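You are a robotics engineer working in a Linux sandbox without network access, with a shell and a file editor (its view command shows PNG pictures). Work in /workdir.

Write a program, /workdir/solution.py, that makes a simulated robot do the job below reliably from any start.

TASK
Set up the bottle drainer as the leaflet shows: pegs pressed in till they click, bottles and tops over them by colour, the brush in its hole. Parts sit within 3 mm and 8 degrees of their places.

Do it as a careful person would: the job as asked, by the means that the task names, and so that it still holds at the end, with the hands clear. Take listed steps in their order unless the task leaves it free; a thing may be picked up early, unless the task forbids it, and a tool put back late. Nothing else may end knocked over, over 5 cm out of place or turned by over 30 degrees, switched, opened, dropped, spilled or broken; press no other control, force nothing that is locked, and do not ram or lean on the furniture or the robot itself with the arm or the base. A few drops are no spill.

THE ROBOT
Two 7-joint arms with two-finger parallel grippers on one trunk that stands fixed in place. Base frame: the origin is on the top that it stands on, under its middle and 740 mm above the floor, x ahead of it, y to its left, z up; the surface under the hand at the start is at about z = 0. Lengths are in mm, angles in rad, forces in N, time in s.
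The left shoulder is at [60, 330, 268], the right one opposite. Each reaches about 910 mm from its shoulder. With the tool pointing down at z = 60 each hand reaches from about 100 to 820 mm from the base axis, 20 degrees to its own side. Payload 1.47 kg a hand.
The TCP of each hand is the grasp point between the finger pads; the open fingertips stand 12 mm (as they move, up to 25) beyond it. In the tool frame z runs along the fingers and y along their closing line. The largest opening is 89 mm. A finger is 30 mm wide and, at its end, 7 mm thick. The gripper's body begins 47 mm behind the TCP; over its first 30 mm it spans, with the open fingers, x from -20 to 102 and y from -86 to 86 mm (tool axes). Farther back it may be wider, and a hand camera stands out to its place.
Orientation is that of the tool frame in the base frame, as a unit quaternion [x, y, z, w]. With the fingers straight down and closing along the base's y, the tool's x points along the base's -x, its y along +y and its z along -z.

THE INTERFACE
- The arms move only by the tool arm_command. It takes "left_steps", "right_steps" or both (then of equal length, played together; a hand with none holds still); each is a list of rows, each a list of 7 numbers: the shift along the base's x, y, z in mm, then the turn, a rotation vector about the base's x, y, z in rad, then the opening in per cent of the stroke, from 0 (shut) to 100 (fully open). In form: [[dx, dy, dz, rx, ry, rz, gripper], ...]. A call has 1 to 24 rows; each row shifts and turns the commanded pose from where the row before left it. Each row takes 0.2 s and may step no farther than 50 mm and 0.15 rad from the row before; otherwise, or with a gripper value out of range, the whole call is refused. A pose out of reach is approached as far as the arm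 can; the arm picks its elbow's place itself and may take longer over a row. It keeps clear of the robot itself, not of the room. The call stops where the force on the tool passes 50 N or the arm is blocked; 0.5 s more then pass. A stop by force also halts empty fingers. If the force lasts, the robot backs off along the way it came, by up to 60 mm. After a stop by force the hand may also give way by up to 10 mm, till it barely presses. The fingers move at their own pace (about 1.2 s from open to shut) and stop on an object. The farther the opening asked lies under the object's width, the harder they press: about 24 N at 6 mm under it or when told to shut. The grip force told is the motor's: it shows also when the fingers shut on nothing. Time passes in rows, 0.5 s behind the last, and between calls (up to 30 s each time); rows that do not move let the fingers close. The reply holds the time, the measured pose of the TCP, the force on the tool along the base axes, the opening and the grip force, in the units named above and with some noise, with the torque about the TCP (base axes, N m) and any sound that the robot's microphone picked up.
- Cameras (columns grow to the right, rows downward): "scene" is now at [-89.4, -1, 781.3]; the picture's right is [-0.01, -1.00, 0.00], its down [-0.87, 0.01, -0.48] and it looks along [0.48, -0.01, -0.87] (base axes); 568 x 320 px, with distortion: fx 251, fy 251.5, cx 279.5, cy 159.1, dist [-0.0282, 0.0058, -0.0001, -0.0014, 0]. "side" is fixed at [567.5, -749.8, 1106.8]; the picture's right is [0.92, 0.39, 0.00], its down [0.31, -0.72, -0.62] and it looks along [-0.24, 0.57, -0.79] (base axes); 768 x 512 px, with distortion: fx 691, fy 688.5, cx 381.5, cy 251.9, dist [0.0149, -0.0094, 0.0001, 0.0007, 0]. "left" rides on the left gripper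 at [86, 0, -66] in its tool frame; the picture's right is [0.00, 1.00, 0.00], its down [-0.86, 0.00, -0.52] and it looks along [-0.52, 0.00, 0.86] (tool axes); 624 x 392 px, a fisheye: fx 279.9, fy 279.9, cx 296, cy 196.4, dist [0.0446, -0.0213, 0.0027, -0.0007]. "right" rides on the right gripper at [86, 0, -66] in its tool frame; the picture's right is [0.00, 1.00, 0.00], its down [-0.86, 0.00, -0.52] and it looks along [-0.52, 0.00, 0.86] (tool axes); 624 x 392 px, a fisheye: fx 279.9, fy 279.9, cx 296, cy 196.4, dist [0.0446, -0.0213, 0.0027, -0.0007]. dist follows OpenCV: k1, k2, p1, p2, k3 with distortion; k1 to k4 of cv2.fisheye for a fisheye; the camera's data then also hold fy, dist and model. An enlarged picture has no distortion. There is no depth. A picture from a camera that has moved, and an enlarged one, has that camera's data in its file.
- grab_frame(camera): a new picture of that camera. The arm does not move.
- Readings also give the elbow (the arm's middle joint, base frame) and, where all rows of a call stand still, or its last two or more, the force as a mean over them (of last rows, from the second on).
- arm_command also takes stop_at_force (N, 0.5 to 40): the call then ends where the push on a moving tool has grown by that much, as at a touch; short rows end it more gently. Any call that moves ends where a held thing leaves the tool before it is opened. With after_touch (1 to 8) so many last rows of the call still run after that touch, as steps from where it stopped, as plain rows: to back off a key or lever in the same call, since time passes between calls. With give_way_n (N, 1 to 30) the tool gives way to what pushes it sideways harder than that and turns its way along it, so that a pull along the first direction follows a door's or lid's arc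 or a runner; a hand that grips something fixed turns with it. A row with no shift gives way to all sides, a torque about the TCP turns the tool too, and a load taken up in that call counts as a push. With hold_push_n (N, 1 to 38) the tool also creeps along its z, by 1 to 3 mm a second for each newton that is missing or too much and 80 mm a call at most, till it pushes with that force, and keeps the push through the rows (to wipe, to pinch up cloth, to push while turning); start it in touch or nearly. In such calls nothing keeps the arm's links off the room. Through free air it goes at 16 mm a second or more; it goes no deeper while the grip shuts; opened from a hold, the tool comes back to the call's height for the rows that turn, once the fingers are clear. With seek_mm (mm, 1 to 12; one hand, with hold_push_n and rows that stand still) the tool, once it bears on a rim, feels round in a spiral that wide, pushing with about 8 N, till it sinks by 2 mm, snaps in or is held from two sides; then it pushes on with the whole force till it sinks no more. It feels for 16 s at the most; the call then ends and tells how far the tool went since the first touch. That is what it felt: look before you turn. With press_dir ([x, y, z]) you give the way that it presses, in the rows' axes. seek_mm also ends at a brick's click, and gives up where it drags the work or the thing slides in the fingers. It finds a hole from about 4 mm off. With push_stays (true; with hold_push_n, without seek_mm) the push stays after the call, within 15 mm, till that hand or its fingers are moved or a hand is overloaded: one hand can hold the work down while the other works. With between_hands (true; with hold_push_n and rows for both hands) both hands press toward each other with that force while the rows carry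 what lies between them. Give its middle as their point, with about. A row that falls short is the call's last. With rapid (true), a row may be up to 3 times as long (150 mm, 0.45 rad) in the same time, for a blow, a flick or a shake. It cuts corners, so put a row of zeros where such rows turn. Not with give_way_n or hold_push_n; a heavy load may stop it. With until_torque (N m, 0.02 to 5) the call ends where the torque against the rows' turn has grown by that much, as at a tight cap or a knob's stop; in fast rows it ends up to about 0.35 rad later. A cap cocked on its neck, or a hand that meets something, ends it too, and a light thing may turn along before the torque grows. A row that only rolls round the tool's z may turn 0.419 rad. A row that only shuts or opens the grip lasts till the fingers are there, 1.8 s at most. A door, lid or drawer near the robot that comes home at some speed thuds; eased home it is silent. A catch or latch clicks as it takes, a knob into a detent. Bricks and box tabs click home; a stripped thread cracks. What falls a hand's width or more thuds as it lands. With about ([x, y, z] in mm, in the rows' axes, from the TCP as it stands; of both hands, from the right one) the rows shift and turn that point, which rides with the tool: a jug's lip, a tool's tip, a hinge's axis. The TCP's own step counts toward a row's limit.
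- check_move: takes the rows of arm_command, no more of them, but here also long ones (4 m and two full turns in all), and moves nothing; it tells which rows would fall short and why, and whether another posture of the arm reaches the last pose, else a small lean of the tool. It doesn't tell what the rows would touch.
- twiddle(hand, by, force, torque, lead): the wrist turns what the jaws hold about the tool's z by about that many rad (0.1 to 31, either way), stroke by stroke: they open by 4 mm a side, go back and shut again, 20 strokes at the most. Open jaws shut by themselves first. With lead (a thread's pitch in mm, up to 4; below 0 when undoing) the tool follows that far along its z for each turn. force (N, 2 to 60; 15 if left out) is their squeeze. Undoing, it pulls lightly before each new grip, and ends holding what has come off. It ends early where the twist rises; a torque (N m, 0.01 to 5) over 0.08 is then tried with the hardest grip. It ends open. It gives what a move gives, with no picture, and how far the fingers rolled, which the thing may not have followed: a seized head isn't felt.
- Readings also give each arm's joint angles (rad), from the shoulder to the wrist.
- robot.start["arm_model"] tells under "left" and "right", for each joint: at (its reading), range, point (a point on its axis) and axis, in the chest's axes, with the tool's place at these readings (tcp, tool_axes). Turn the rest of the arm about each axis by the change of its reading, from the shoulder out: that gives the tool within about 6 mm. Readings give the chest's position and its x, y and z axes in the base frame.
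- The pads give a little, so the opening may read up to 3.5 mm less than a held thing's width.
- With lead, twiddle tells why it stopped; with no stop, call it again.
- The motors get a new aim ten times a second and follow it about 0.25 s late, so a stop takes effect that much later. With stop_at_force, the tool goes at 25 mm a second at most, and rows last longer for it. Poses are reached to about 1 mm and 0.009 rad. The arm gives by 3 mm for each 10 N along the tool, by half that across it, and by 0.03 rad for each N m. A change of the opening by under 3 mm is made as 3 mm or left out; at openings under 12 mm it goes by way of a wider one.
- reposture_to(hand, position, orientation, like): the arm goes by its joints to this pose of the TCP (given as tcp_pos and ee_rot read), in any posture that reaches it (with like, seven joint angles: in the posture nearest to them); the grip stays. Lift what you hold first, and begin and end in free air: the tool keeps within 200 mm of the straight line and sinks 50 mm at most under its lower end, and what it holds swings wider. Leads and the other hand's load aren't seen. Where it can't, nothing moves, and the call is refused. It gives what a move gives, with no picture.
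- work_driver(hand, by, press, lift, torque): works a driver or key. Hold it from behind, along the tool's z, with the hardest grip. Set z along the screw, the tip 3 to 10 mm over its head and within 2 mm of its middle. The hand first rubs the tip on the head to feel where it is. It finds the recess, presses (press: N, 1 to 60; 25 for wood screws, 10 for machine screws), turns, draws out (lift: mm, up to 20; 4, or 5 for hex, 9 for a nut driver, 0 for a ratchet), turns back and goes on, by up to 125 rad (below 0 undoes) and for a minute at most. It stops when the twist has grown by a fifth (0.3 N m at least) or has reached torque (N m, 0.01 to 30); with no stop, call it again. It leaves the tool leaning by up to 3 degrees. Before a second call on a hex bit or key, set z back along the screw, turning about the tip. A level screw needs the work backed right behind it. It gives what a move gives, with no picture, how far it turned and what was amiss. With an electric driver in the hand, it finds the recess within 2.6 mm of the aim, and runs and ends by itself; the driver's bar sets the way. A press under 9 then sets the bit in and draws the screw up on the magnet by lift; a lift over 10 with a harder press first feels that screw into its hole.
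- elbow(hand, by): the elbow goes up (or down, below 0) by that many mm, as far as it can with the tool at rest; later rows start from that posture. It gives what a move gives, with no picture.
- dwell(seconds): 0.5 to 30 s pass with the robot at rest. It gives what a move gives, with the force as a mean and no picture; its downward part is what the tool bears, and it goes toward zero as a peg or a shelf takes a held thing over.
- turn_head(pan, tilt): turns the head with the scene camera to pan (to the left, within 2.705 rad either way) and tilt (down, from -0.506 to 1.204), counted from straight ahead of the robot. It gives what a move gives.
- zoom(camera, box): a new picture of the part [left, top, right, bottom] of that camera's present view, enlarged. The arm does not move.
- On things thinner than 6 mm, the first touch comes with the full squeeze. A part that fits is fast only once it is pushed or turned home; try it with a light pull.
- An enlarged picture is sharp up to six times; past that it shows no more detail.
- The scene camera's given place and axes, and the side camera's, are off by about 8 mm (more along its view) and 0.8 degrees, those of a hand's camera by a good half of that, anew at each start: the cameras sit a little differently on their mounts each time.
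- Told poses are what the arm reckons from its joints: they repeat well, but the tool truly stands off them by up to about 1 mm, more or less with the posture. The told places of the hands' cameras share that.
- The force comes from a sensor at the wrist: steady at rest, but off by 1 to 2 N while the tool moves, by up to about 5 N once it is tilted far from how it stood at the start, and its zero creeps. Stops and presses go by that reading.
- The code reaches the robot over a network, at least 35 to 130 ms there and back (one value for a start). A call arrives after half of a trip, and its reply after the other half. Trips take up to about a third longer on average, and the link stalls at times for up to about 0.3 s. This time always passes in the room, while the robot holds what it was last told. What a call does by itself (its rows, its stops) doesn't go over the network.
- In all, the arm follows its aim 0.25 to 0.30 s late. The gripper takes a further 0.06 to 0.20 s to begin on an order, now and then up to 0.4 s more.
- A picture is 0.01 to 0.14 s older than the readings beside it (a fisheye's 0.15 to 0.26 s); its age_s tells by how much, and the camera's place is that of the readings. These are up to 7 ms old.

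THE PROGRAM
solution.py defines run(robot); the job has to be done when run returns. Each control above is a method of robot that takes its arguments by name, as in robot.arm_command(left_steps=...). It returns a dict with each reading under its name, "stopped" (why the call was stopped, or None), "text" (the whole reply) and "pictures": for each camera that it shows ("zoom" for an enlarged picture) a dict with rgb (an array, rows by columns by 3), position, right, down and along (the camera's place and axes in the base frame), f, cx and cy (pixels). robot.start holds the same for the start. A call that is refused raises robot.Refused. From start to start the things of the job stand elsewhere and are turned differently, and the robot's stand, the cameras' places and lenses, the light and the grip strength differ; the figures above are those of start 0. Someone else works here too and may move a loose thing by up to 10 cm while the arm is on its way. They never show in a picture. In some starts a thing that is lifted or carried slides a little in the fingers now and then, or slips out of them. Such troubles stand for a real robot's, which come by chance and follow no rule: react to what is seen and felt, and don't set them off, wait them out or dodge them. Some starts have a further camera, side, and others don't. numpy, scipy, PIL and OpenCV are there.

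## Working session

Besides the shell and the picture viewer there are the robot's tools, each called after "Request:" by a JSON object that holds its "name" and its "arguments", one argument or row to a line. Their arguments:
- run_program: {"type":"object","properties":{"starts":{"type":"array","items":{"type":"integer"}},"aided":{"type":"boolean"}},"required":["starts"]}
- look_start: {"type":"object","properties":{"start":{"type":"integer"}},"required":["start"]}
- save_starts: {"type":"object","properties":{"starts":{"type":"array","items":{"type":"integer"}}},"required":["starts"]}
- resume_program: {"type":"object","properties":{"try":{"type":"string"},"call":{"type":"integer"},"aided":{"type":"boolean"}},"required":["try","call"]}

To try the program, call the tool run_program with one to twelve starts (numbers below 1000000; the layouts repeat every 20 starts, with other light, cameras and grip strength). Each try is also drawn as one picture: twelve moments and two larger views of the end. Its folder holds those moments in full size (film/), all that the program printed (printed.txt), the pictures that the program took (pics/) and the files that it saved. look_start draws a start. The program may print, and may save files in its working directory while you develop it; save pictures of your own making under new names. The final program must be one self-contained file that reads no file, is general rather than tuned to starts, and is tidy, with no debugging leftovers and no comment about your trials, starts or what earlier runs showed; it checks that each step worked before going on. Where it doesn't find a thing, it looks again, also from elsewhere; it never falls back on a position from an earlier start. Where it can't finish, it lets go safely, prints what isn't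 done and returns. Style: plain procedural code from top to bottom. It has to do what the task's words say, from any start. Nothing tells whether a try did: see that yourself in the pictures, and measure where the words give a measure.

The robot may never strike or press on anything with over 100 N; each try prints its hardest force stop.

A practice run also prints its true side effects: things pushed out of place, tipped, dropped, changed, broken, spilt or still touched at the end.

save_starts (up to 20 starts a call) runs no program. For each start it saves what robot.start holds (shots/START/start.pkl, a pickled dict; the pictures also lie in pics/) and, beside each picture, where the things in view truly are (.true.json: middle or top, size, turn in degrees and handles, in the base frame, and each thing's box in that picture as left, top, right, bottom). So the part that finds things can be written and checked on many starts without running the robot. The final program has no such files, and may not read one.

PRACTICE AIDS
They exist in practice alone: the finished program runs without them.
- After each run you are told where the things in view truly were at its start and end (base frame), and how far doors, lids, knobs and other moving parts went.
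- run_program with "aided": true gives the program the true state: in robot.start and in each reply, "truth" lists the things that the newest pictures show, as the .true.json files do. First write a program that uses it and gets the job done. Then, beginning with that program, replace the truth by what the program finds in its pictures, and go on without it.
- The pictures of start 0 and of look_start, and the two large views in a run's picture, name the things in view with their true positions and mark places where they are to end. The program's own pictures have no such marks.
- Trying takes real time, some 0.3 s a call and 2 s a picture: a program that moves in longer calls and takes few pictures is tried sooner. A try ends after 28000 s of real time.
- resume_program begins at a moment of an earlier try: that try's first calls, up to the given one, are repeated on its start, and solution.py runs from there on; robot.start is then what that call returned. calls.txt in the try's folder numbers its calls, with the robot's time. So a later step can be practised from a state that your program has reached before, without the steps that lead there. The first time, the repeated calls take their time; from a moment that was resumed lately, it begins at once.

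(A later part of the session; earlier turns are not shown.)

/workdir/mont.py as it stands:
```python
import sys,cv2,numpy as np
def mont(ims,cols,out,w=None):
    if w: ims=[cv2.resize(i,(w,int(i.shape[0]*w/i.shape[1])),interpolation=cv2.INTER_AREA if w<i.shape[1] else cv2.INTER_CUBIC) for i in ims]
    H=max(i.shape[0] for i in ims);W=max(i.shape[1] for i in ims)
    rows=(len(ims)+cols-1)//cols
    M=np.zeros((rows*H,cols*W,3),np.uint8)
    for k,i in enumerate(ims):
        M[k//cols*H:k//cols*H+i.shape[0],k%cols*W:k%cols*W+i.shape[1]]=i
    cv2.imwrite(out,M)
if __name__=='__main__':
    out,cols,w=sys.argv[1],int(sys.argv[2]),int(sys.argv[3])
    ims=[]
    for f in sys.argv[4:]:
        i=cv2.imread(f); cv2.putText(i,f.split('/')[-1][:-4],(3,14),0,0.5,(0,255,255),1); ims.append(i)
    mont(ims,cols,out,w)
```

View /workdir/runs/042_start149/film.png

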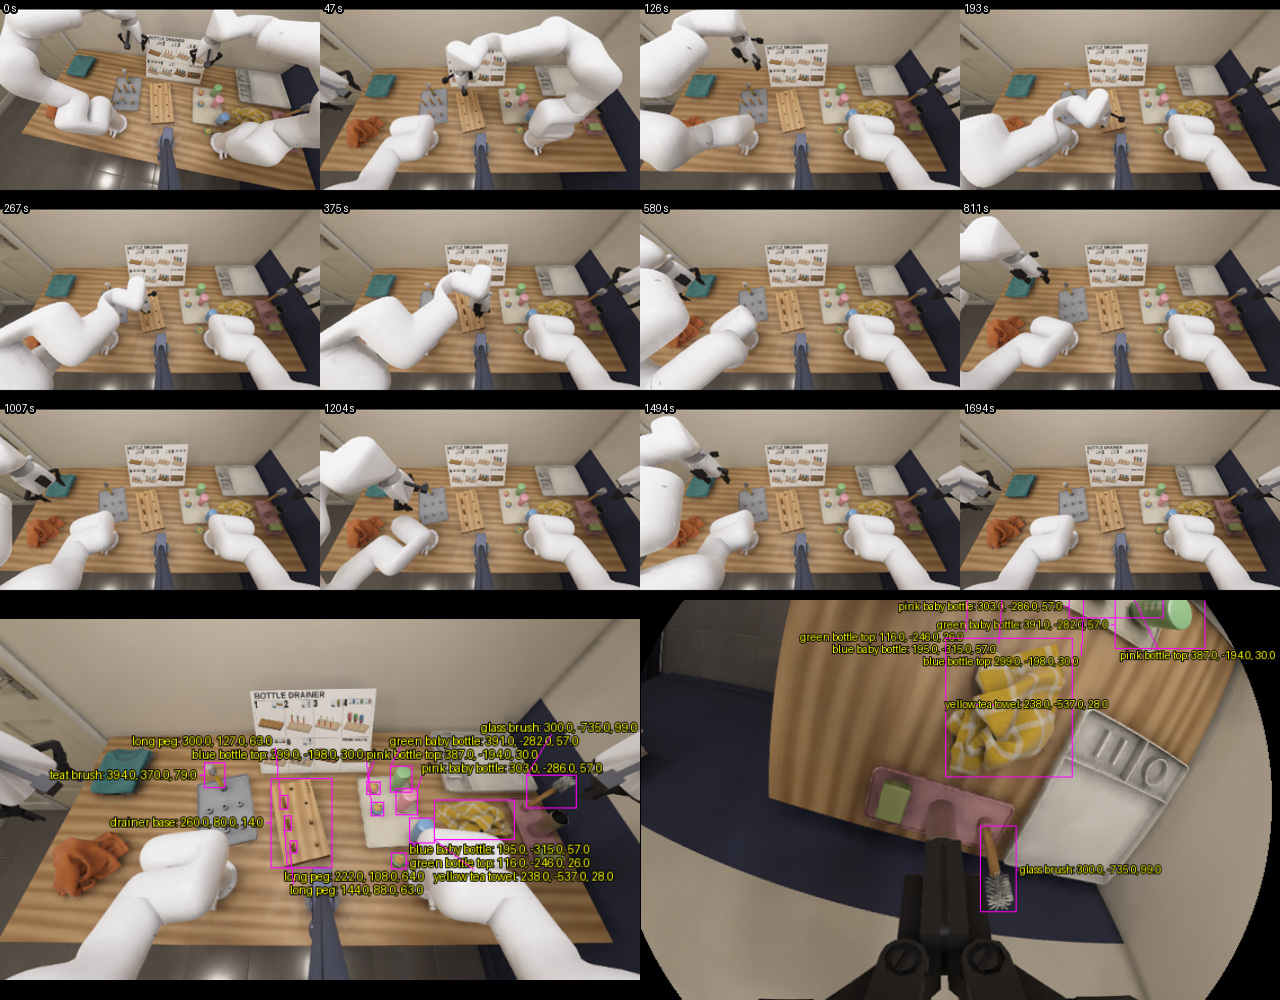

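```bash
cd /workdir && ls runs/042_start149/pics | head -300 | tr '\n' ' '; echo; sed -n 1,5p runs/042_start149/calls.txt; grep -n zoom runs/042_start149/calls.txt | awk '{print $1, $2}' | tr '\n' ';' | cut -c1-3000
```

```text
000_left.json 000_left.png 000_right.json 000_right.png 000_scene.json 000_scene.png 000_side.json 000_side.png 009_scene.json 009_scene.png 010_zoom.json 010_zoom.png 015_zoom.json 015_zoom.png 019_zoom.json 019_zoom.png 023_zoom.json 023_zoom.png 027_zoom.json 027_zoom.png 035_zoom.json 035_zoom.png 039_zoom.json 039_zoom.png 043_zoom.json 043_zoom.png 047_zoom.json 047_zoom.png 051_zoom.json 051_zoom.png 055_zoom.json 055_zoom.png 062_zoom.json 062_zoom.png 065_zoom.json 065_zoom.png 072_zoom.json 072_zoom.png 075_zoom.json 075_zoom.png 092_zoom.json 092_zoom.png 093_zoom.json 093_zoom.png 125_zoom.json 125_zoom.png 129_zoom.json 129_zoom.png 146_zoom.json 146_zoom.png 147_zoom.json 147_zoom.png 182_zoom.json 182_zoom.png 185_zoom.json 185_zoom.png 197_zoom.json 197_zoom.png 198_zoom.json 198_zoom.png 234_zoom.json 234_zoom.png 238_zoom.json 238_zoom.png 253_zoom.json 253_zoom.png 254_zoom.json 254_zoom.png 292_zoom.json 292_zoom.png 295_zoom.json 295_zoom.png 308_zoom.json 308_zoom.png 309_zoom.json 309_zoom.png 339_zoom.json 339_zoom.png 373_zoom.json 373_zoom.png 376_zoom.json 376_zoom.png 381_zoom.json 381_zoom.png 385_zoom.json 385_zoom.png 400_zoom.json 400_zoom.png 403_zoom.json 403_zoom.png 406_zoom.json 406_zoom.png 409_zoom.json 409_zoom.png 427_zoom.json 427_zoom.png 430_zoom.json 430_zoom.png 435_zoom.json 435_zoom.png 438_zoom.json 438_zoom.png 455_zoom.json 455_zoom.png 458_zoom.json 458_zoom.png 462_zoom.json 462_zoom.png 465_zoom.json 465_zoom.png 483_zoom.json 483_zoom.png 486_zoom.json 486_zoom.png 491_zoom.json 491_zoom.png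 494_zoom.json 494_zoom.png 498_zoom.json 498_zoom.png 501_zoom.json 501_zoom.png 506_zoom.json 506_zoom.png 509_zoom.json 509_zoom.png 513_zoom.json 513_zoom.png 516_zoom.json 516_zoom.png 522_zoom.json 522_zoom.png 525_zoom.json 525_zoom.png 529_zoom.json 529_zoom.png 532_zoom.json 532_zoom.png 537_zoom.json 537_zoom.png 540_zoom.json 540_zoom.png 545_zoom.json 545_zoom.png 548_zoom.json 548_zoom.png 553_zoom.json 553_zoom.png 556_zoom.json 556_zoom.png 560_zoom.json 560_zoom.png 563_zoom.json 563_zoom.png 569_zoom.json 569_zoom.png 572_zoom.json 572_zoom.png 576_zoom.json 576_zoom.png 579_zoom.json 579_zoom.png 583_zoom.json 583_zoom.png 586_zoom.json 586_zoom.png 592_zoom.json 592_zoom.png 595_zoom.json 595_zoom.png 599_zoom.json 599_zoom.png 602_zoom.json 602_zoom.png 606_zoom.json 606_zoom.png 609_zoom.json 609_zoom.png 615_zoom.json 615_zoom.png 618_zoom.json 618_zoom.png 622_zoom.json 622_zoom.png 625_zoom.json 625_zoom.png 629_zoom.json 629_zoom.png 632_zoom.json 632_zoom.png 638_zoom.json 638_zoom.png 641_zoom.json 641_zoom.png 645_zoom.json 645_zoom.png 648_zoom.json 648_zoom.png 652_zoom.json 652_zoom.png 655_zoom.json 655_zoom.png 661_zoom.json 661_zoom.png 664_zoom.json 664_zoom.png 668_zoom.json 668_zoom.png 671_zoom.json 671_zoom.png 675_zoom.json 675_zoom.png 678_zoom.json 678_zoom.png 684_zoom.json 684_zoom.png 687_zoom.json 687_zoom.png 691_zoom.json 691_zoom.png 694_zoom.json 694_zoom.png 698_zoom.json 698_zoom.png 701_zoom.json 701_zoom.png 707_zoom.json 707_zoom.png 710_zoom.json 710_zoom.png 714_zoom.json 714_zoom.png 717_zoom.json 717_zoom.png 721_zoom.json 721_zoom.png 724_zoom.json 724_zoom.png 729_zoom.json 729_zoom.png 733_zoom.json 733_zoom.png 737_zoom.json 737_zoom.png 740_zoom.json 740_zoom.png 744_zoom.json 744_zoom.png 747_zoom.json 747_zoom.png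 752_zoom.json 752_zoom.png 755_zoom.json 755_zoom.png 760_zoom.json 760_zoom.png 763_zoom.json 763_zoom.png 767_zoom.json 767_zoom.png 770_zoom.json 770_zoom.png 775_zoom.json 775_zoom.png 778_zoom.json 778_zoom.png 782_zoom.json 782_zoom.png 785_zoom.json 785_zoom.png 790_zoom.json 790_zoom.png 793_zoom.json 793_zoom.png 
1 0.8 s arm_command
2 1.8 s arm_command
3 4.2 s reposture_to
4 5.2 s arm_command
5 6.0 s arm_command
9:9 9.5;13:13 19.8;16:16 30.6;19:19 41.0;22:22 52.1;28:28 68.5;31:31 79.5;34:34 89.9;37:37 100.8;40:40 111.3;43:43 115.8;48:48 133.1;51:51 137.6;56:56 162.0;59:59 166.5;74:74 188.1;75:75 188.3;104:104 223.5;107:107 228.0;123:123 252.3;124:124 252.6;156:156 288.0;159:159 292.5;170:170 310.5;171:171 310.7;205:205 349.4;208:208 353.9;222:222 374.9;223:223 375.0;259:259 417.0;262:262 421.5;274:274 444.3;275:275 444.5;304:304 484.2;336:336 527.5;339:339 532.0;344:344 544.8;347:347 549.3;361:361 579.7;364:364 584.2;367:367 600.5;370:370 605.0;387:387 635.7;390:390 640.2;394:394 661.1;397:397 665.6;413:413 692.5;416:416 697.0;420:420 714.0;423:423 718.5;440:440 748.9;443:443 753.3;447:447 774.1;450:450 778.5;454:454 798.9;457:457 803.4;461:461 818.0;464:464 822.4;468:468 836.7;471:471 841.2;476:476 866.7;479:479 871.2;483:483 887.5;486:486 892.0;490:490 907.4;493:493 911.9;498:498 937.6;501:501 942.1;505:505 957.9;508:508 962.4;512:512 977.8;515:515 982.2;520:520 1007.3;523:523 1011.7;527:527 1028.0;530:530 1032.4;534:534 1047.4;537:537 1051.8;542:542 1074.4;545:545 1078.9;549:549 1093.4;552:552 1097.9;556:556 1113.1;559:559 1117.6;564:564 1142.5;567:567 1147.0;571:571 1163.0;574:574 1167.5;578:578 1182.9;581:581 1187.3;586:586 1211.7;589:589 1216.2;593:593 1232.7;596:596 1237.2;600:600 1252.6;603:603 1257.1;608:608 1281.4;611:611 1285.9;615:615 1301.4;618:618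 1305.9;622:622 1321.2;625:625 1325.7;630:630 1350.8;633:633 1355.2;637:637 1371.0;640:640 1375.4;644:644 1390.7;647:647 1395.2;652:652 1421.0;655:655 1425.4;659:659 1440.6;662:662 1445.0;666:666 1460.3;669:669 1464.7;674:674 1490.0;677:677 1494.4;681:681 1510.0;684:684 1514.4;688:688 1529.6;691:691 1534.1;696:696 1559.4;699:699 1563.9;703:703 1579.2;706:706 1583.6;710:710 1598.0;713:713 1602.5;718:718 1625.8;721:721 1630.2;725:725 1646.1;728:728 1650.6;732:732 1666.0;735:735 1670.4;
```

```bash
cd /workdir && cat src/x_dbg.py dev.py lg.sh; cat src/g_look.py
```

```text
import pickle,time,re
np.set_printoptions(precision=1,suppress=True,linewidth=200)
DBG={'n':0,'calls':0}
_print=print;LOG=open('log.txt','w',buffering=1)
def print(*a,**k): _print(*a,**k,file=LOG)
def now_(): return '%5.0f #%d'%(JOB['reading']['time'],DBG['calls'])
def brief(t):
    if isinstance(t,dict) and 'kind' in t: return '%s %s m%s a%s s%.2f'%(t.get('colour','')[:2],t['kind'],middle_of(t).round(1),(t['axis']*100).round(),t.get('score',0))
    if isinstance(t,np.ndarray) and t.shape==(3,3): return 'yaw%.0f/t%.0f'%(np.degrees(azimuth(np.cross(UP,t[:,1]))),np.degrees(np.arctan2(t[2,0],-t[2,2])))
    if isinstance(t,dict): return '{}'
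    if isinstance(t,(list,tuple)): return '('+','.join(brief(x) for x in t)+')'
    if isinstance(t,float): return '%.1f'%t
    return str(t)
def trace(name,args=True,res=True):
    f=globals()[name]
    def g(*a,**k):
        try: r=f(*a,**k)
        except Trouble as e: print(now_(),name,brief(a) if args else '','RAISED',e);raise
        print(now_(),name,brief(a) if args else '','->',brief(r) if res else '');return r
    globals()[name]=g
_order=order;SEEN=set()
STD=re.compile(r'^(time|(left|right)_(tcp_pos|ee_rot|force|mean force|moment|width|grip_force|joint angles|elbow)|chest|head pan|(left|right) joints allow|every row|truth|heard|stops so far)')
def order(tool,**k):
    DBG['calls']+=1
    try: r=_order(tool,**k)
    except Trouble as e: print(now_(),'REFUSED',str(e)[:300]);raise
    if tool=='check_move':
        if 'short' in r['text']: print(now_(),'verdict',r['text'][:300].replace('\n',' | '))
    else:
        for l in r['text'].split('\n'):
            key=re.sub(r'[-0-9.]+','',l)[:60]
            if not STD.match(l) and (key not in SEEN or tool in('arm_command','reposture_to') and 'picture' not in l and 'png' not in l): SEEN.add(key);print(now_(),'  TEXT',tool,l[:300])
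    return r
_photo=photo
def photo(*a,**k):
    p=_photo(*a,**k);DBG['n']+=1
    st={k:JOB[k] for k in('base','tray','leaflet','loose','filled','wood') if k in JOB}
    q={k:v for k,v in p.items() if k!='rgb'};q['png']=cv2.imencode('.png',p['rgb'])[1]
    pickle.dump((q,st),open('p%03d.pkl'%DBG['n'],'wb'));print(now_(),'photo',DBG['n'],a[0]);return p
_take=take_reply
def take_reply(h,r):
    if r.get('heard') or r.get('stopped'): print(now_(),'  !',r.get('heard'),str(r['stopped'])[:90],np.array(r[h+'_tcp_pos']),np.array(r[h+'_force']))
    return _take(h,r)
_lsq=least_squares
def least_squares(*a,**k):
    s=_lsq(*a,**k);print('calib n',len(s.fun)//2,'std %.2f'%s.fun.std(),s.x[:3],s.x[3:6]*1000);return s
_look=look_at
def look_at(*a):
    _look(*a);print(now_(),'look_at',brief(a[:2]),'missing',[' '.join(s) for s in SORTS if missing(s)],'doubt',[brief(p) for p in JOB['loose'] if p.get('doubtful')])
_fc=forearm_clear
def forearm_clear(h,d):
    r=_fc(h,d)
    if not r: print(now_(),'FOREARM',h,'drop %.0f'%d,forward(h,joints(h))[2][3:5].ravel(),brief(tool_pose(h)))
    return r
_tr=travel
def travel(*a):
    try: _tr(*a)
    except Trouble as e: print(now_(),'travel RAISED',e);raise
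for n_ in('reposture','find_plate','find_leaflet'): trace(n_)
for n_ in('take','grip','lower','release','press_home','misplaced','install','fill','descend','close_look','push_out','push_plan'): trace(n_)
def truth_near(p):
    T=[t for t in JOB['reading'].get('truth',[]) if 'centre' in t and p['kind'].split()[-1] in t['name']]
    if not T: return ''
    t=min(T,key=lambda t:norm(middle_of(p)-t['centre']));return 'TRUE d%s tilt%s z%s'%(np.array(t['centre'])-middle_of(p),t.get('tilt'),t.get('foot_top_z'))
_fh=follow_held
def follow_held(h):
    a=ARMS[h]['held'];_fh(h);b=ARMS[h]['held'];command(h,rest_rows(h,2))
    print(now_(),'held',a['kind'],'foot',a['foot'],'->',b['foot'],'dax',(b['axis']-a['axis'])*100,'s%.2f'%b.get('score',0),'same' if a is b else '',truth_near(carried(b,*tool_pose(h))))
_fd=feel_down
def feel_down(h,tcp,axes,limit):
    global command
    c=command;L=[]
    def cc(*a,**k):
        r=c(*a,**k);L.append('%.1f:%.0f,%.0f,%.0f'%(tool_pose(h)[0][2]-tcp[2],*force(h)));return r
    command=cc
    try: return _fd(h,tcp,axes,limit)
    finally: command=c;print(now_(),'feel',*L,'dxy',(tool_pose(h)[0]-tcp)[:2],'CLICK' if JOB['clicked'] else '')
_fp=follow_plate
def follow_plate(pic,kind,*a):
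    r=_fp(pic,kind,*a);print('      ',brief(JOB[kind]));return r
_bp=take
def take(part,plan):
    print(now_(),'PLAN',brief(part),plan['hand'],'cost %.1f w%.0f'%(plan['cost'],plan['held']['open']),'pick',brief(plan['pick'][:2]),'place',brief(plan['place'][:2]),'station '+brief(plan['station']) if 'station' in plan else '');return _bp(part,plan)
_settle=settle
def settle(pics,t,f,*a):
    r=_settle(pics,t,f,*a)
    if len(f)==6 and f[3,3]==0.03: print('     check',brief(r),'off',middle_of(r)-middle_of(t),truth_near(r))
    if len(f)==6 and f[3,3]==0.01: print('     trueup',brief(r),'off',middle_of(r)-middle_of(t),truth_near(r))
    return r
_so=set_opening
def set_opening(h,w):
    _so(h,w)
    if w==0: print(now_(),'shut %.1f'%opening(h))
trace('check_base',res=True)
import json,glob,pickle,sys
exec(''.join(open(f).read() for f in sorted(glob.glob('/workdir/src/[a-w]_*.py'))))
from mont import mont
np.set_printoptions(precision=2,suppress=True,linewidth=200)
def load(f):
    f=f[:-4] if f.endswith('.png') else f
    c={k:(np.array(v,float) if isinstance(v,list) else v) for k,v in json.load(open(f+'.json')).items()}
    c['rgb']=cv2.imread(f+'.png')[...,::-1].copy();c['axes']=np.c_[c['right'],c['down'],c['along']];return c
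def truth(s):
    T={}
    for f in glob.glob(f'/workdir/shots/{s%20}/pics/*.true.json'):
        for t in json.load(open(f))['things']: T[(t['name'],tuple(t.get('centre',[0])))]=t
    return list(T.values())
def things(name,T): return [t for t in T if t['name']==name]
def plane_view(pic,o,u,v,ur,vr,step,grid=10):
    U,V=np.meshgrid(np.arange(ur[0],ur[1],step),np.arange(vr[1],vr[0],-step))
    im=sample(pic,pic['rgb'],o+U[...,None]*u+V[...,None]*v)[...,::-1].copy();ov=im.copy()
    for a in range(int(np.ceil(ur[0]/grid))*grid,int(ur[1]),grid):
        x=int(round((a-ur[0])/step));cv2.line(ov,(x,0),(x,9999),(255,255,0),1)
        if a%(2*grid)==0:cv2.putText(im,str(a),(x,10),0,.35,(0,0,255));cv2.putText(ov,str(a),(x,10),0,.35,(0,0,255))
    for a in range(int(np.ceil(vr[0]/grid))*grid,int(vr[1]),grid):
        y=int(round((vr[1]-a)/step));cv2.line(ov,(0,y),(9999,y),(255,255,0),1);cv2.putText(im,str(a),(0,y),0,.35,(0,0,255));cv2.putText(ov,str(a),(0,y),0,.35,(0,0,255))
    return cv2.addWeighted(im,.75,ov,.25,0)
KIND={'long peg':'long peg','short peg':'short peg','teat brush':'brush'}
def kind_of(n): return KIND.get(n) or ('bottle' if 'baby' in n else 'top' if 'bottle top' in n else None)
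def true_part(t,h=0):
    k=kind_of(t['name']);a=UP if t['tilt']<45 else heading(h);c=np.array(t['centre'],float)
    if t['tilt']<45:c[2]=t['foot_top_z'][0]+length(k)/2
    return dict(kind=k,colour=t['name'].split()[0] if k in('bottle','top') else None,foot=c-a*length(k)/2,axis=a)
def draw(pic,things_,scale=1,crop=None):
    im=cv2.resize(pic['rgb'][...,::-1],None,fx=scale,fy=scale,interpolation=cv2.INTER_CUBIC);al=[]
    for t in things_:
        px=(project(pic,visible_outline(pic,t)[0])+.5)*scale-.5;al.append(px)
        for u in px:cv2.circle(im,tuple((u*16).astype(int).tolist()),20,(255,255,0),-1,cv2.LINE_AA,4)
    if crop:
        al=np.vstack(al);c=(al.min(0)+al.max(0))/2;r=int((al.max(0)-al.min(0)).max()/2+crop);im=cv2.getRectSubPix(im,(2*r,2*r),tuple(c.tolist()))
    return im
def data(pat='01[23]_*'):
    for f in sorted(glob.glob(f'/workdir/runs/{pat}/d.pkl')):yield f.split('/')[-2],pickle.load(open(f,'rb'))
def fresh(name=None,D=None):
    JOB.clear();JOB.update(loose=[],filled=[],wood={})
    if name:
        JOB['wood']={k:v[1:] for k,v in pickle.load(open(f'/workdir/runs/{name}/ref.pkl','rb')).items()}
        for v in D.values():
            if isinstance(v,dict) and 'tool' in v:v.update(width=89,held=None)
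def true_plate(t,kind): return dict(kind=kind,foot=np.array([*t['centre'][:2],0.]),axis=heading(np.radians(t['yaw'])))
def yaw_of(p): return np.degrees(np.arctan2(p['axis'][1],p['axis'][0]))
def offline(s):
    class R0: start=pickle.load(open(f'/workdir/shots/{s%20}/start.pkl','rb'))
    wake(R0);T=truth(s);JOB['base']=true_plate(things('drainer base',T)[0],'base')
    L=things('drainer leaflet',T)
    if L:JOB['leaflet']=true_plate(L[0],'leaflet');JOB['leaflet']['foot'][0]-=96
    lp=things('long peg',T);tr=dict(kind='tray',foot=np.r_[np.mean([t['centre'][:2] for t in lp],0),0],axis=heading(np.radians(lp[0]['yaw'])));tr['foot']=on_plate(tr,[0,-10,0]);JOB['tray']=tr
    return T
def tilt_of(R): return np.degrees(np.arctan2(R[2,0],-R[2,2]))

def snap(run,n,state=True):
    q,st=pickle.load(open(glob.glob(f'/workdir/runs/{run}*/p{n:03d}.pkl')[0] if '/' not in run else f'{run}/p{n:03d}.pkl','rb'));q['rgb']=cv2.imdecode(q.pop('png'),1)
    if state: JOB.clear();JOB.update(st)
    return q
def brief(t): return '%s %s m%s a%s s%.2f'%(t.get('colour','')[:2],t['kind'],middle_of(t).round(1),(t['axis']*100).round(),t.get('score',0))
#!/bin/bash
# lg.sh RUN : terse summary of each start's log
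for d in /workdir/runs/$1*; do echo "== $(basename $d) $(tail -1 $d/log.txt | cut -c1-150)"; grep -E "^[a-zA-Z]" $d/log.txt | grep -vE "^calib|^The drainer|^Not done" | cut -c1-150 | uniq -c | head -${2:-8}; grep -E " ! " $d/log.txt | grep -vE "snap None|changed by as much" | cut -c1-170 | head -${2:-8}; done
# ---------------------------------------------------------------- looking about

SEARCH_PLACES = [(310, 320), (310, -280), (140, -200), (140, 200), (140, -480), (140, 480), (330, 0), (500, 400),
                 (500, -400), (330, 560), (330, -560), (480, 0)]
ASIDES = (0, 1.6, -1.6)     # the sides from which a place is looked at, counted from the one far from the arm


def arrive(hand, tcp, axes, q, below=None):
    """Travel to a pose and tell whether the arm got there; if not, that pose is not tried again."""
    held = ARMS[hand]["held"]
    try:
        travel(hand, tcp, axes, q, below)
        raise_elbow(hand, tcp if below is None else below)
    except Trouble:
        if held and not ARMS[hand]["held"]:
            raise
        JOB["barred"].append((hand, tcp if below is None else below, axes, 30))
        return False
    return True


def look_from(hand, tcp, yaw):
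    """Bring a hand camera to a view from above, unless the arm's own shoulder would be in the picture's way."""
    axes = tool_axes(yaw)
    tcp = off_walls(load_points(hand), tcp, axes)
    q = any_posture(hand, tcp, axes)
    clear = norm((tcp + axes @ MOUNT_PLACE - shoulder(hand))[:2]) > 120
    return clear and q is not None and arrive(hand, tcp, axes, q)


def hole_centre(pic, place):
    """The middle of the dark disc that an open hole of the base makes near a place, or None."""
    patch = level_grid(place, 14, 0.2, BASE_TOP)
    red = sample(pic, pic["rgb"][..., 0].astype(np.float32), patch)
    _, _, stats, centres = cv2.connectedComponentsWithStats((red < 0.62 * np.median(red)).astype(np.uint8))
    for (_, _, wide, high, area), centre in zip(stats[1:], centres[1:]):
        size = 0.4 * np.sqrt(area / np.pi)
        if 9 < size < 17 and 0.2 * max(wide, high) < size + 1.2 and in_view(pic, patch).all():
            return patch[0, 0] + [*(0.2 * centre), 0]
    return None


def follow_plate(pic, kind, least=0.6):
    """Bring a known plate's pose up to date from a picture; tell whether it was seen."""
    plate = settle([pic], JOB[kind], PLATE_FREEDOM)
    if plate["score"] < 0.8:
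        found = find_plate(pic, kind, JOB[kind]["foot"], 120)
        plate = found if found["score"] > plate["score"] + 0.03 else plate
    if plate["score"] > least:
        JOB[kind] = plate
    return plate["score"] > least


def view_scene():
    """The base and the leaflet as the head's camera sees them."""
    bases, leaflets = [], []
    for hand in HANDS:
        park(hand)
    for pan, y in ((0, 0), (0.3, 200), (-0.3, -200)):
        order("turn_head", pan=pan, tilt=1.065)
        JOB["lenses"]["scene"] = prepared("scene", order("grab_frame", camera="scene")["pictures"]["scene"])
        middle = np.array([300.0, y, 0])
        bases.append(find_plate(photo("scene", box_corners(middle, [260, 220, 0])), "base", middle, 200))
        leaflets.append(find_leaflet(JOB["lenses"]["scene"]))
        if min(bases[-1]["score"], leaflets[-1]["score"]) > 0.75:
            break
    return [max(plates, key=lambda plate: plate["score"]) for plates in (bases, leaflets)]


def sighted_holes(pic):
    """Find the base with a camera whose height is in doubt; give its holes as (picture, hole, pixel)."""
    trials = [dict(pic, position=pic["position"] + lift * UP) for lift in range(-24, 25, 6)]
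    fits = [(find_plate(trial, "base", JOB["base"]["foot"], 120), trial) for trial in trials]
    base, trial = max(fits, key=lambda fit: fit[0]["score"])
    if base["score"] < 0.6:
        return []
    JOB["base"], centres = base, [(hole, hole_centre(trial, on_plate(base, hole))) for hole in HOLES["base"]]
    return [(pic, hole, project(trial, centre)) for hole, centre in centres if centre is not None]


def fit_mount(hand, seen):
    """Fit a hand camera's mount, and the base, to sighted holes; tell whether they agree with a likely mount."""
    def base_at(x):
        return dict(JOB["base"], foot=np.array([*x[6:8], 0]), axis=heading(x[8]))

    def misfit(x):
        gaps = [at_height(mounted(pic, x), pixel, BASE_TOP) - on_plate(base_at(x), hole) for pic, hole, pixel in seen]
        return np.r_[np.ravel(gaps), 0.1 * x[:6] / MOUNT_DOUBT]

    fit = least_squares(misfit, [*np.zeros(6), *JOB["base"]["foot"][:2], azimuth(JOB["base"]["axis"])],
                        x_scale=[1, 1, 1, 0.003, 0.003, 0.003, 1, 1, 0.003], loss="soft_l1", f_scale=0.3)
    if fit.fun.std() > 0.6 or max(abs(fit.x[:6]) / MOUNT_DOUBT) > 6:
        return False
    ARMS[hand]["fix"], JOB["base"] = fit.x[:6], base_at(fit.x)
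    note_wood(mounted(seen[0][0], fit.x), JOB["base"])
    return True


def calibrate(hand, swing):
    """Look at the base's holes from four sides, all turned by swing; tell whether that gave the camera's mount."""
    seen = []
    for along, height, yaw in ((70, 300, -1.8), (-50, 200, -0.6), (50, 200, 0.6), (-70, 300, 1.8)):
        place = on_plate(JOB["base"], [along, 0, height])
        if look_from(hand, place, bearing(hand, JOB["base"]["foot"]) + yaw + swing):
            seen += sighted_holes(photo(hand, on_plate(JOB["base"], CORNERS["base"]), 12))
    return len(seen) >= 16 and fit_mount(hand, seen)


def two_views(place, side, points):
    """Pictures of some points around a place from two directions, as near as may be to side(hand)."""
    for hand in sorted(HANDS, key=lambda hand: norm(place - shoulder(hand)) + 120 * ARMS[hand]["parked"]):
        pics = []
        for yaw in side(hand) + np.array([0.6, -0.6, -1.5, 1.5, 2.4, -2.4]):
            if look_from(hand, np.array([*place[:2], 320]) + 100 * heading(yaw), yaw):
                pics.append(photo(hand, points))
            if len(pics) == 2:
                return pics
    return []


def look_at(place, aside, slants):
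    """Bring what is known about the things around a place up to date."""
    ring = [place + 25 * UP + 170 * heading(angle) for angle in YAWS]
    pics = two_views(place, lambda hand: bearing(hand, place) + aside, ring)
    if not pics:
        return
    for kind in ("base", "tray"):
        if kind in JOB and norm(JOB[kind]["foot"] - place) < 110:
            follow_plate(pics[0], kind)
    for sort in SORTS:
        review_parts(pics, sort)
        if wanted(sort):
            find_parts(pics, sort, place, slants)
    pegs = [middle_of(part) for part in JOB["loose"] if part["colour"] == "peg" and norm(part["foot"] - place) < 220]
    if pegs and "tray" not in JOB:
        tray = max((find_plate(pic, "tray", np.mean(pegs, axis=0), 120) for pic in pics), key=lambda t: t["score"])
        if tray["score"] > 0.6:
            JOB["tray"] = tray


def open_looks(hints):
    """The looks that may turn up a wanted part, as (place, aside), the likeliest first."""
    doubted = [middle_of(part) for part in JOB["loose"] if part.get("doubtful")]
    if "tray" in JOB and any(missing(sort) for sort in SORTS if sort[0] in SUNK):
        hints = hints + [JOB["tray"]["foot"]]
    looks = [*itertools.product(doubted, ASIDES[::-1]), *itertools.product(hints, ASIDES)]
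    looks += [(place, aside) for aside in ASIDES[:3 if any(map(missing, SORTS)) else 1] for place in SEARCH_PLACES]
    return [(np.array([*place[:2], 0.0]), aside) for place, aside in looks]


def search(slants=(0, 0.18, -0.18, 0.4, -0.4)):
    """Look again and again, from elsewhere each time, till all parts are found or no look is left."""
    hints, JOB["hints"], done = JOB["hints"], [], []
    while any(map(wanted, SORTS)):
        looks = [(place, aside) for place, aside in open_looks(hints)
                 if not any(aside == side and norm(place - spot) < 50 for spot, side in done)]
        if not looks:
            break
        done.append(looks[0])
        look_at(*looks[0], slants)
    for part in JOB["loose"]:
        part["doubtful"] = False


def survey():
    """Find the base, the leaflet and all parts, and get both hand cameras calibrated."""
    JOB["base"], JOB["leaflet"] = view_scene()
    rough = JOB["base"]["foot"]
    for hand in ("right", "left"):
        if not any(calibrate(hand, swing) for swing in (0, 0.3, -0.3)):
            raise Trouble(f"the {hand} camera does not make out the base's holes")
    if norm(JOB["base"]["foot"] - rough) < 45:
        JOB["leaflet"]["foot"] = JOB["leaflet"]["foot"] + JOB["base"]["foot"] - rough
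    search(slants=(0,))
```

```bash
cd /workdir && P=runs/042_start149/pics && ./py mont.py tmp/m.png 4 400 $P/{373,376,385,403,409,430,438,458,465,486,494,501,509,516,790,793}_zoom.png; sed -n 336,450p runs/042_start149/calls.txt | awk '{printf "%s %s %s; ", $1,$2,$4}'
```

```text
336 527.5 zoom; 337 527.6 check_move; 338 531.9 arm_command; 339 532.0 zoom; 340 532.7 check_move; 341 538.1 arm_command; 342 543.5 arm_command; 343 544.7 arm_command; 344 544.8 zoom; 345 545.0 check_move; 346 549.2 arm_command; 347 549.3 zoom; 348 551.4 arm_command; 349 552.3 arm_command; 350 557.0 arm_command; 351 557.8 arm_command; 352 560.0 arm_command; 353 565.6 arm_command; 354 567.2 arm_command; 355 568.4 arm_command; 356 569.9 arm_command; 357 571.6 arm_command; 358 571.8 check_move; 359 577.2 arm_command; 360 579.6 arm_command; 361 579.7 zoom; 362 579.9 check_move; 363 584.1 arm_command; 364 584.2 zoom; 365 595.5 check_move; 366 600.4 arm_command; 367 600.5 zoom; 368 600.6 check_move; 369 604.9 arm_command; 370 605.0 zoom; 371 607.0 arm_command; 372 607.9 arm_command; 373 612.5 arm_command; 374 613.4 arm_command; 375 614.2 arm_command; 376 615.0 arm_command; 377 615.8 arm_command; 378 616.6 arm_command; 379 619.0 arm_command; 380 624.6 arm_command; 381 626.2 arm_command; 382 627.4 arm_command; 383 628.9 arm_command; 384 630.7 arm_command; 385 630.8 check_move; 386 635.6 arm_command; 387 635.7 zoom; 388 635.8 check_move; 389 640.0 arm_command; 390 640.2 zoom; 391 653.2 check_move; 392 658.6 arm_command; 393 661.0 arm_command; 394 661.1 zoom; 395 661.3 check_move; 396 665.5 arm_command; 397 665.6 zoom; 398 667.8 arm_command; 399 668.6 arm_command; 400 674.7 arm_command; 401 675.5 arm_command; 402 676.3 arm_command; 403 677.1 arm_command; 404 677.9 arm_command; 405 678.7 arm_command; 406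 681.1 arm_command; 407 683.8 arm_command; 408 684.8 dwell; 409 686.0 arm_command; 410 687.5 arm_command; 411 687.6 check_move; 412 692.4 arm_command; 413 692.5 zoom; 414 692.6 check_move; 415 696.9 arm_command; 416 697.0 zoom; 417 708.9 arm_command; 418 709.1 check_move; 419 713.9 arm_command; 420 714.0 zoom; 421 714.2 check_move; 422 718.4 arm_command; 423 718.5 zoom; 424 720.3 arm_command; 425 721.1 arm_command; 426 725.7 arm_command; 427 726.6 arm_command; 428 727.5 arm_command; 429 728.3 arm_command; 430 729.2 arm_command; 431 730.0 arm_command; 432 732.3 arm_command; 433 737.9 arm_command; 434 739.4 arm_command; 435 740.6 arm_command; 436 742.0 arm_command; 437 743.8 arm_command; 438 744.0 check_move; 439 748.8 arm_command; 440 748.9 zoom; 441 749.0 check_move; 442 753.2 arm_command; 443 753.3 zoom; 444 769.6 arm_command; 445 769.7 check_move; 446 774.0 arm_command; 447 774.1 zoom; 448 774.2 check_move; 449 778.4 arm_command; 450 778.5 zoom; 
```

View /workdir/tmp/m.png

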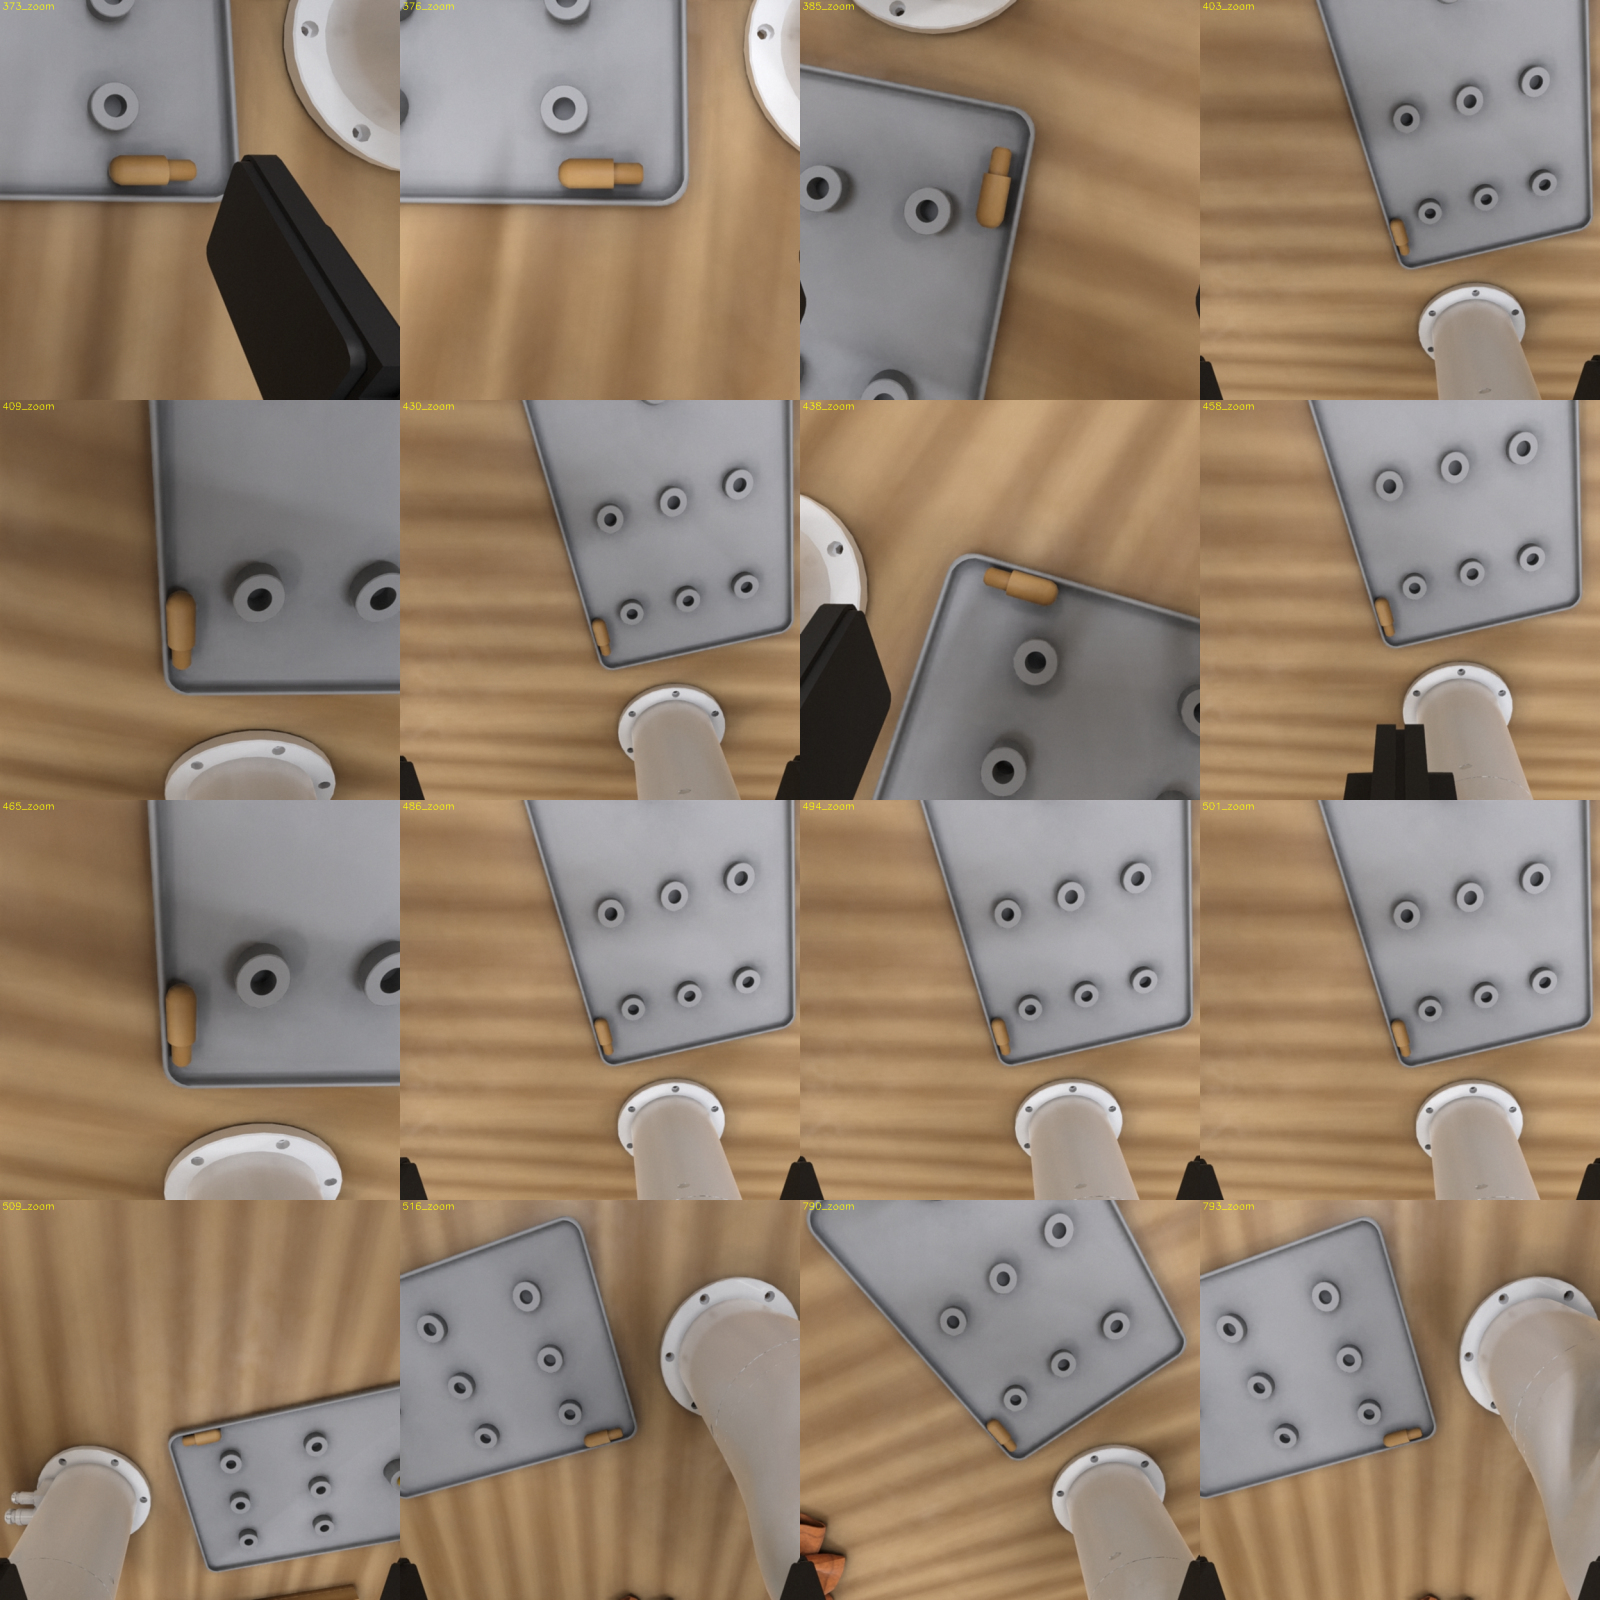

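```bash
cd /workdir && ls -d runs/*start{9,49,89,109,129,149} 2>/dev/null; for r in runs/032_start109 runs/037_start129 runs/041_start149; do echo "=== $r"; grep -nE "PLAN|shut|grip |push_|^short|fill" $r/log.txt | cut -c1-260 | sed -n '18,44p'; done
```

```text
runs/003_start9
runs/027_start49
runs/028_start49
runs/031_start89
runs/032_start109
runs/037_start129
runs/040_start149
runs/041_start149
runs/042_start149
=== runs/032_start109
142:  495 #354 PLAN pe short peg m[362.4 292.9  10.6] a[-79. -61.  -0.] s1.00 left cost 1.0 w23 pick ([348.5 282.1  31. ],yaw38/t56) place ([312.2  33.6  56.8],yaw-105/t-34) 
147:  517 #365 grip (left,pe short peg m[362.1 292.2  10.9] a[-79. -62.  -0.] s0.91,[348.2 281.4  31.4],yaw38/t56, short peg m[-7.1 -0.  25.9] a[-56.   0. -83.] s0.00) -> None
165:  587 #427 fill (5) -> True
166:  587 #427 PLAN pi bottle m[ 302.9 -286.6   57.3] a[ -0.   0. 100.] s0.92 right cost 0.6 w61 pick ([ 302.8 -286.5   92.7],yaw15/t0) place ([143.4  88.8 115.4],yaw105/t0) 
172:  612 #441 grip (right,pi bottle m[ 303.  -286.8   57. ] a[ -0.  -0. 100.] s0.87,[ 302.8 -286.8   92.5],yaw15/t0, bottle m[ 0.   0.  35.4] a[   0.    0. -100.] s0.00) -> None
186:  645 #465 grip (right,pi bottle m[144.3  88.9  80. ] a[ -0.  -0. 100.] s0.92,[144.3  88.8 115.5],yaw15/t0, bottle m[ 0.   0.  35.4] a[   0.    0. -100.] s0.00) -> None
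201:  682 #494 fill (6) -> True
202:  682 #494 PLAN gr bottle m[ 390.7 -282.8   57.1] a[ -0.  -0. 100.] s0.94 right cost 0.7 w61 pick ([ 390.7 -282.9   92.6],yaw105/t0) place ([221.5 108.2 115.4],yaw45/t0) 
208:  704 #507 grip (right,gr bottle m[ 390.8 -282.6   56.9] a[  0.  -0. 100.] s0.93,[ 390.8 -282.7   92.4],yaw105/t0, bottle m[ 0.   0.  35.4] a[   0.    0. -100.] s0.00) -> None
222:  743 #537 grip (right,gr bottle m[221.6 109.3  80. ] a[  0.   0. 100.] s0.97,[221.7 109.4 115.4],yaw45/t-0, bottle m[ 0.   0.  35.4] a[   0.    0. -100.] s0.00) -> None
237:  780 #566 fill (7) -> True
238:  780 #566 PLAN bl bottle m[ 195.2 -314.9   57.2] a[  0.   0. 100.] s0.88 right cost 1.6 w61 pick ([ 195.  -314.8   95.6],yaw0/t-14) place ([298.9 127.8 118.4],yaw-15/t-14) 
244:  806 #582 grip (right,bl bottle m[ 195.3 -315.5   57. ] a[  0.   1. 100.] s0.89,[ 195.1 -315.4   95.5],yaw0/t-14, bottle m[ 9.8  0.  37.2] a[-25.   0. -97.] s0.00) -> None
264:  850 #608 fill (8) -> True
265:  850 #608 PLAN pi top m[ 387.  -195.1   29.8] a[ -0.   0. 100.] s0.93 right cost 1.6 w54 pick ([ 387.1 -195.1   35.7],yaw15/t14) place ([162.2  15.3  58.5],yaw60/t14) 
271:  879 #624 grip (right,pi top m[ 386.6 -195.1   29.6] a[ -0.   0. 100.] s0.97,[ 386.7 -195.1   35.5],yaw15/t14, top m[-1.5  0.   5.7] a[ 25.   0. -97.] s0.00) -> None
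290:  919 #653 fill (9) -> True
291:  919 #653 PLAN gr top m[ 115.5 -245.2   25.7] a[  0.   0. 100.] s0.82 right cost 2.1 w54 pick ([ 115.7 -244.8   32.9],yaw60/t-29) place ([239.8  34.1  59.8],yaw-45/t-29) 
296:  948 #670 grip (right,gr top m[ 116.5 -246.3   25.7] a[  0.   0. 100.] s0.91,[ 116.7 -245.8   32.9],yaw60/t-29, top m[3.  0.  6.6] a[-48.   0. -88.] s0.00) -> None
316:  992 #704 fill (10) -> True
317:  992 #704 PLAN bl top m[ 299.2 -198.7   29.7] a[  0.   0. 100.] s0.88 right cost 1.4 w54 pick ([ 299.2 -198.8   35.6],yaw30/t-14) place ([317.1  53.7  58.5],yaw-30/t-14) 
322: 1018 #718 grip (right,bl top m[ 298.9 -199.3   29.5] a[ -0.   0. 100.] s0.91,[ 298.9 -199.3   35.4],yaw30/t-14, top m[1.5 0.  5.7] a[-25.   0. -97.] s0.00) -> None
336: 1047 #739 grip (right,bl top m[319.   52.8  52.6] a[ -1.   0. 100.] s0.95,[319.   52.8  58.5],yaw-31/t-14, top m[1.5 0.  5.7] a[-25.   0. -97.] s0.00) -> None
350: 1074 #761 fill (11) -> True
351: 1074 #761 PLAN ye brush m[389.2 351.7  75. ] a[ -0.  -0. 100.] s0.98 left cost 0.6 w40 pick ([389.1 351.7 132.8],yaw0/t0) place ([375.4 109.4 139.8],yaw-105/t0) 
357: 1096 #771 PLAN ye brush m[387.9 351.5  79. ] a[ -0.  -0. 100.] s0.94 left cost 0.0 w40 pick ([387.9 351.4 136.8],yaw0/t0) place ([375.4 109.4 139.8],yaw-0/t0) 
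362: 1115 #783 grip (left,ye brush m[388.8 351.6  79. ] a[ -0.  -0. 100.] s0.96,[388.8 351.6 136.8],yaw0/t0, brush m[ 0.   0.  57.8] a[   0.    0. -100.] s0.00) -> None
=== runs/037_start129
158:  555 #398 PLAN pe short peg m[362.2 293.2  10.7] a[-79. -61.  -0.] s1.00 left cost 1.0 w23 pick ([348.3 282.4  31. ],yaw38/t56) place ([313.3  33.1  56.8],yaw-105/t-34) 
163:  580 #414 grip (left,pe short peg m[361.4 292.6  10.9] a[-79. -61.   0.] s0.90,[347.4 281.9  31.3],yaw38/t56, short peg m[-7.1 -0.  25.9] a[-56.   0. -83.] s0.00) -> None
181:  648 #472 fill (5) -> True
182:  648 #472 PLAN pi bottle m[ 303.2 -287.    57. ] a[ -0.   0. 100.] s0.93 right cost 0.6 w61 pick ([ 303.1 -287.    92.5],yaw15/t0) place ([143.8  88.2 115.4],yaw105/t0) 
188:  677 #489 grip (right,pi bottle m[ 303.2 -286.6   57. ] a[ -0.   0. 100.] s0.84,[ 303.1 -286.5   92.5],yaw15/t0, bottle m[ 0.   0.  35.4] a[   0.    0. -100.] s0.00) -> None
202:  712 #516 grip (right,pi bottle m[145.6  87.9  80. ] a[ -0.  -0. 100.] s0.92,[145.6  87.8 115.5],yaw15/t0, bottle m[ 0.   0.  35.4] a[   0.    0. -100.] s0.00) -> None
217:  750 #545 fill (6) -> True
218:  750 #545 PLAN gr bottle m[ 391.1 -283.2   56.9] a[ -0.  -0. 100.] s0.94 right cost 0.7 w61 pick ([ 391.1 -283.2   92.4],yaw105/t0) place ([221.5 107.2 115.4],yaw45/t0) 
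224:  776 #563 grip (right,gr bottle m[ 390.8 -282.6   56.9] a[  0.   0. 100.] s0.92,[ 390.7 -282.7   92.4],yaw105/t0, bottle m[ 0.   0.  35.4] a[   0.    0. -100.] s0.00) -> None
244:  826 #598 fill (7) -> True
245:  826 #598 PLAN bl bottle m[ 195.5 -315.6   57.1] a[  0.   0. 100.] s0.88 right cost 1.6 w61 pick ([ 195.2 -315.5   95.5],yaw0/t-14) place ([298.9 126.5 118.4],yaw-15/t-14) 
251:  852 #613 grip (right,bl bottle m[ 195.6 -315.5   57. ] a[  0.   1. 100.] s0.87,[ 195.3 -315.3   95.5],yaw0/t-14, bottle m[ 9.8  0.  37.2] a[-25.   0. -97.] s0.00) -> None
271:  899 #644 fill (8) -> True
272:  899 #644 PLAN pi top m[ 387.3 -195.5   29.6] a[  0.  -0. 100.] s0.93 right cost 1.6 w54 pick ([ 387.3 -195.5   35.5],yaw15/t14) place ([162.1  14.4  58.5],yaw60/t14) 
278:  930 #663 grip (right,pi top m[ 387.5 -194.8   29.7] a[  0.   0. 100.] s0.96,[ 387.5 -194.8   35.5],yaw15/t14, top m[-1.5  0.   5.7] a[ 25.   0. -97.] s0.00) -> None
297:  974 #697 fill (9) -> True
298:  974 #697 PLAN gr top m[ 115.7 -246.1   25.7] a[  0.   0. 100.] s0.81 right cost 2.1 w54 pick ([ 116.  -245.6   32.9],yaw60/t-29) place ([240.7  32.8  59.8],yaw-45/t-29) 
303: 1000 #709 grip (right,gr top m[ 116.2 -245.3   25.7] a[  0.   0. 100.] s0.92,[ 116.5 -244.9   32.9],yaw60/t-29, top m[3.  0.  6.6] a[-48.   0. -88.] s0.00) -> None
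323: 1037 #734 fill (10) -> True
324: 1037 #734 PLAN bl top m[ 299.4 -199.2   29.6] a[  0.   0. 100.] s0.87 right cost 1.4 w54 pick ([ 299.3 -199.2   35.5],yaw30/t-14) place ([318.1  52.6  58.5],yaw-30/t-14) 
329: 1064 #749 grip (right,bl top m[ 299.4 -198.5   29.4] a[  0.   0. 100.] s0.90,[ 299.4 -198.5   35.3],yaw30/t-14, top m[1.5 0.  5.7] a[-25.   0. -97.] s0.00) -> None
348: 1106 #782 fill (11) -> True
349: 1106 #782 PLAN ye brush m[388.6 351.7  75. ] a[ -0.  -0. 100.] s0.98 left cost 0.6 w40 pick ([388.6 351.7 132.8],yaw0/t0) place ([376.4 108.1 139.8],yaw-105/t0) 
355: 1129 #792 PLAN ye brush m[388.2 351.4  79. ] a[ -0.  -0. 100.] s0.92 left cost 0.0 w40 pick ([388.1 351.4 136.8],yaw0/t0) place ([376.4 108.1 139.8],yaw-0/t0) 
360: 1151 #808 grip (left,ye brush m[388.2 351.5  79. ] a[ -0.  -0. 100.] s0.95,[388.2 351.5 136.8],yaw0/t0, brush m[ 0.   0.  57.8] a[   0.    0. -100.] s0.00) -> None
376: 1204 #857 fill (12) -> True
=== runs/041_start149
```

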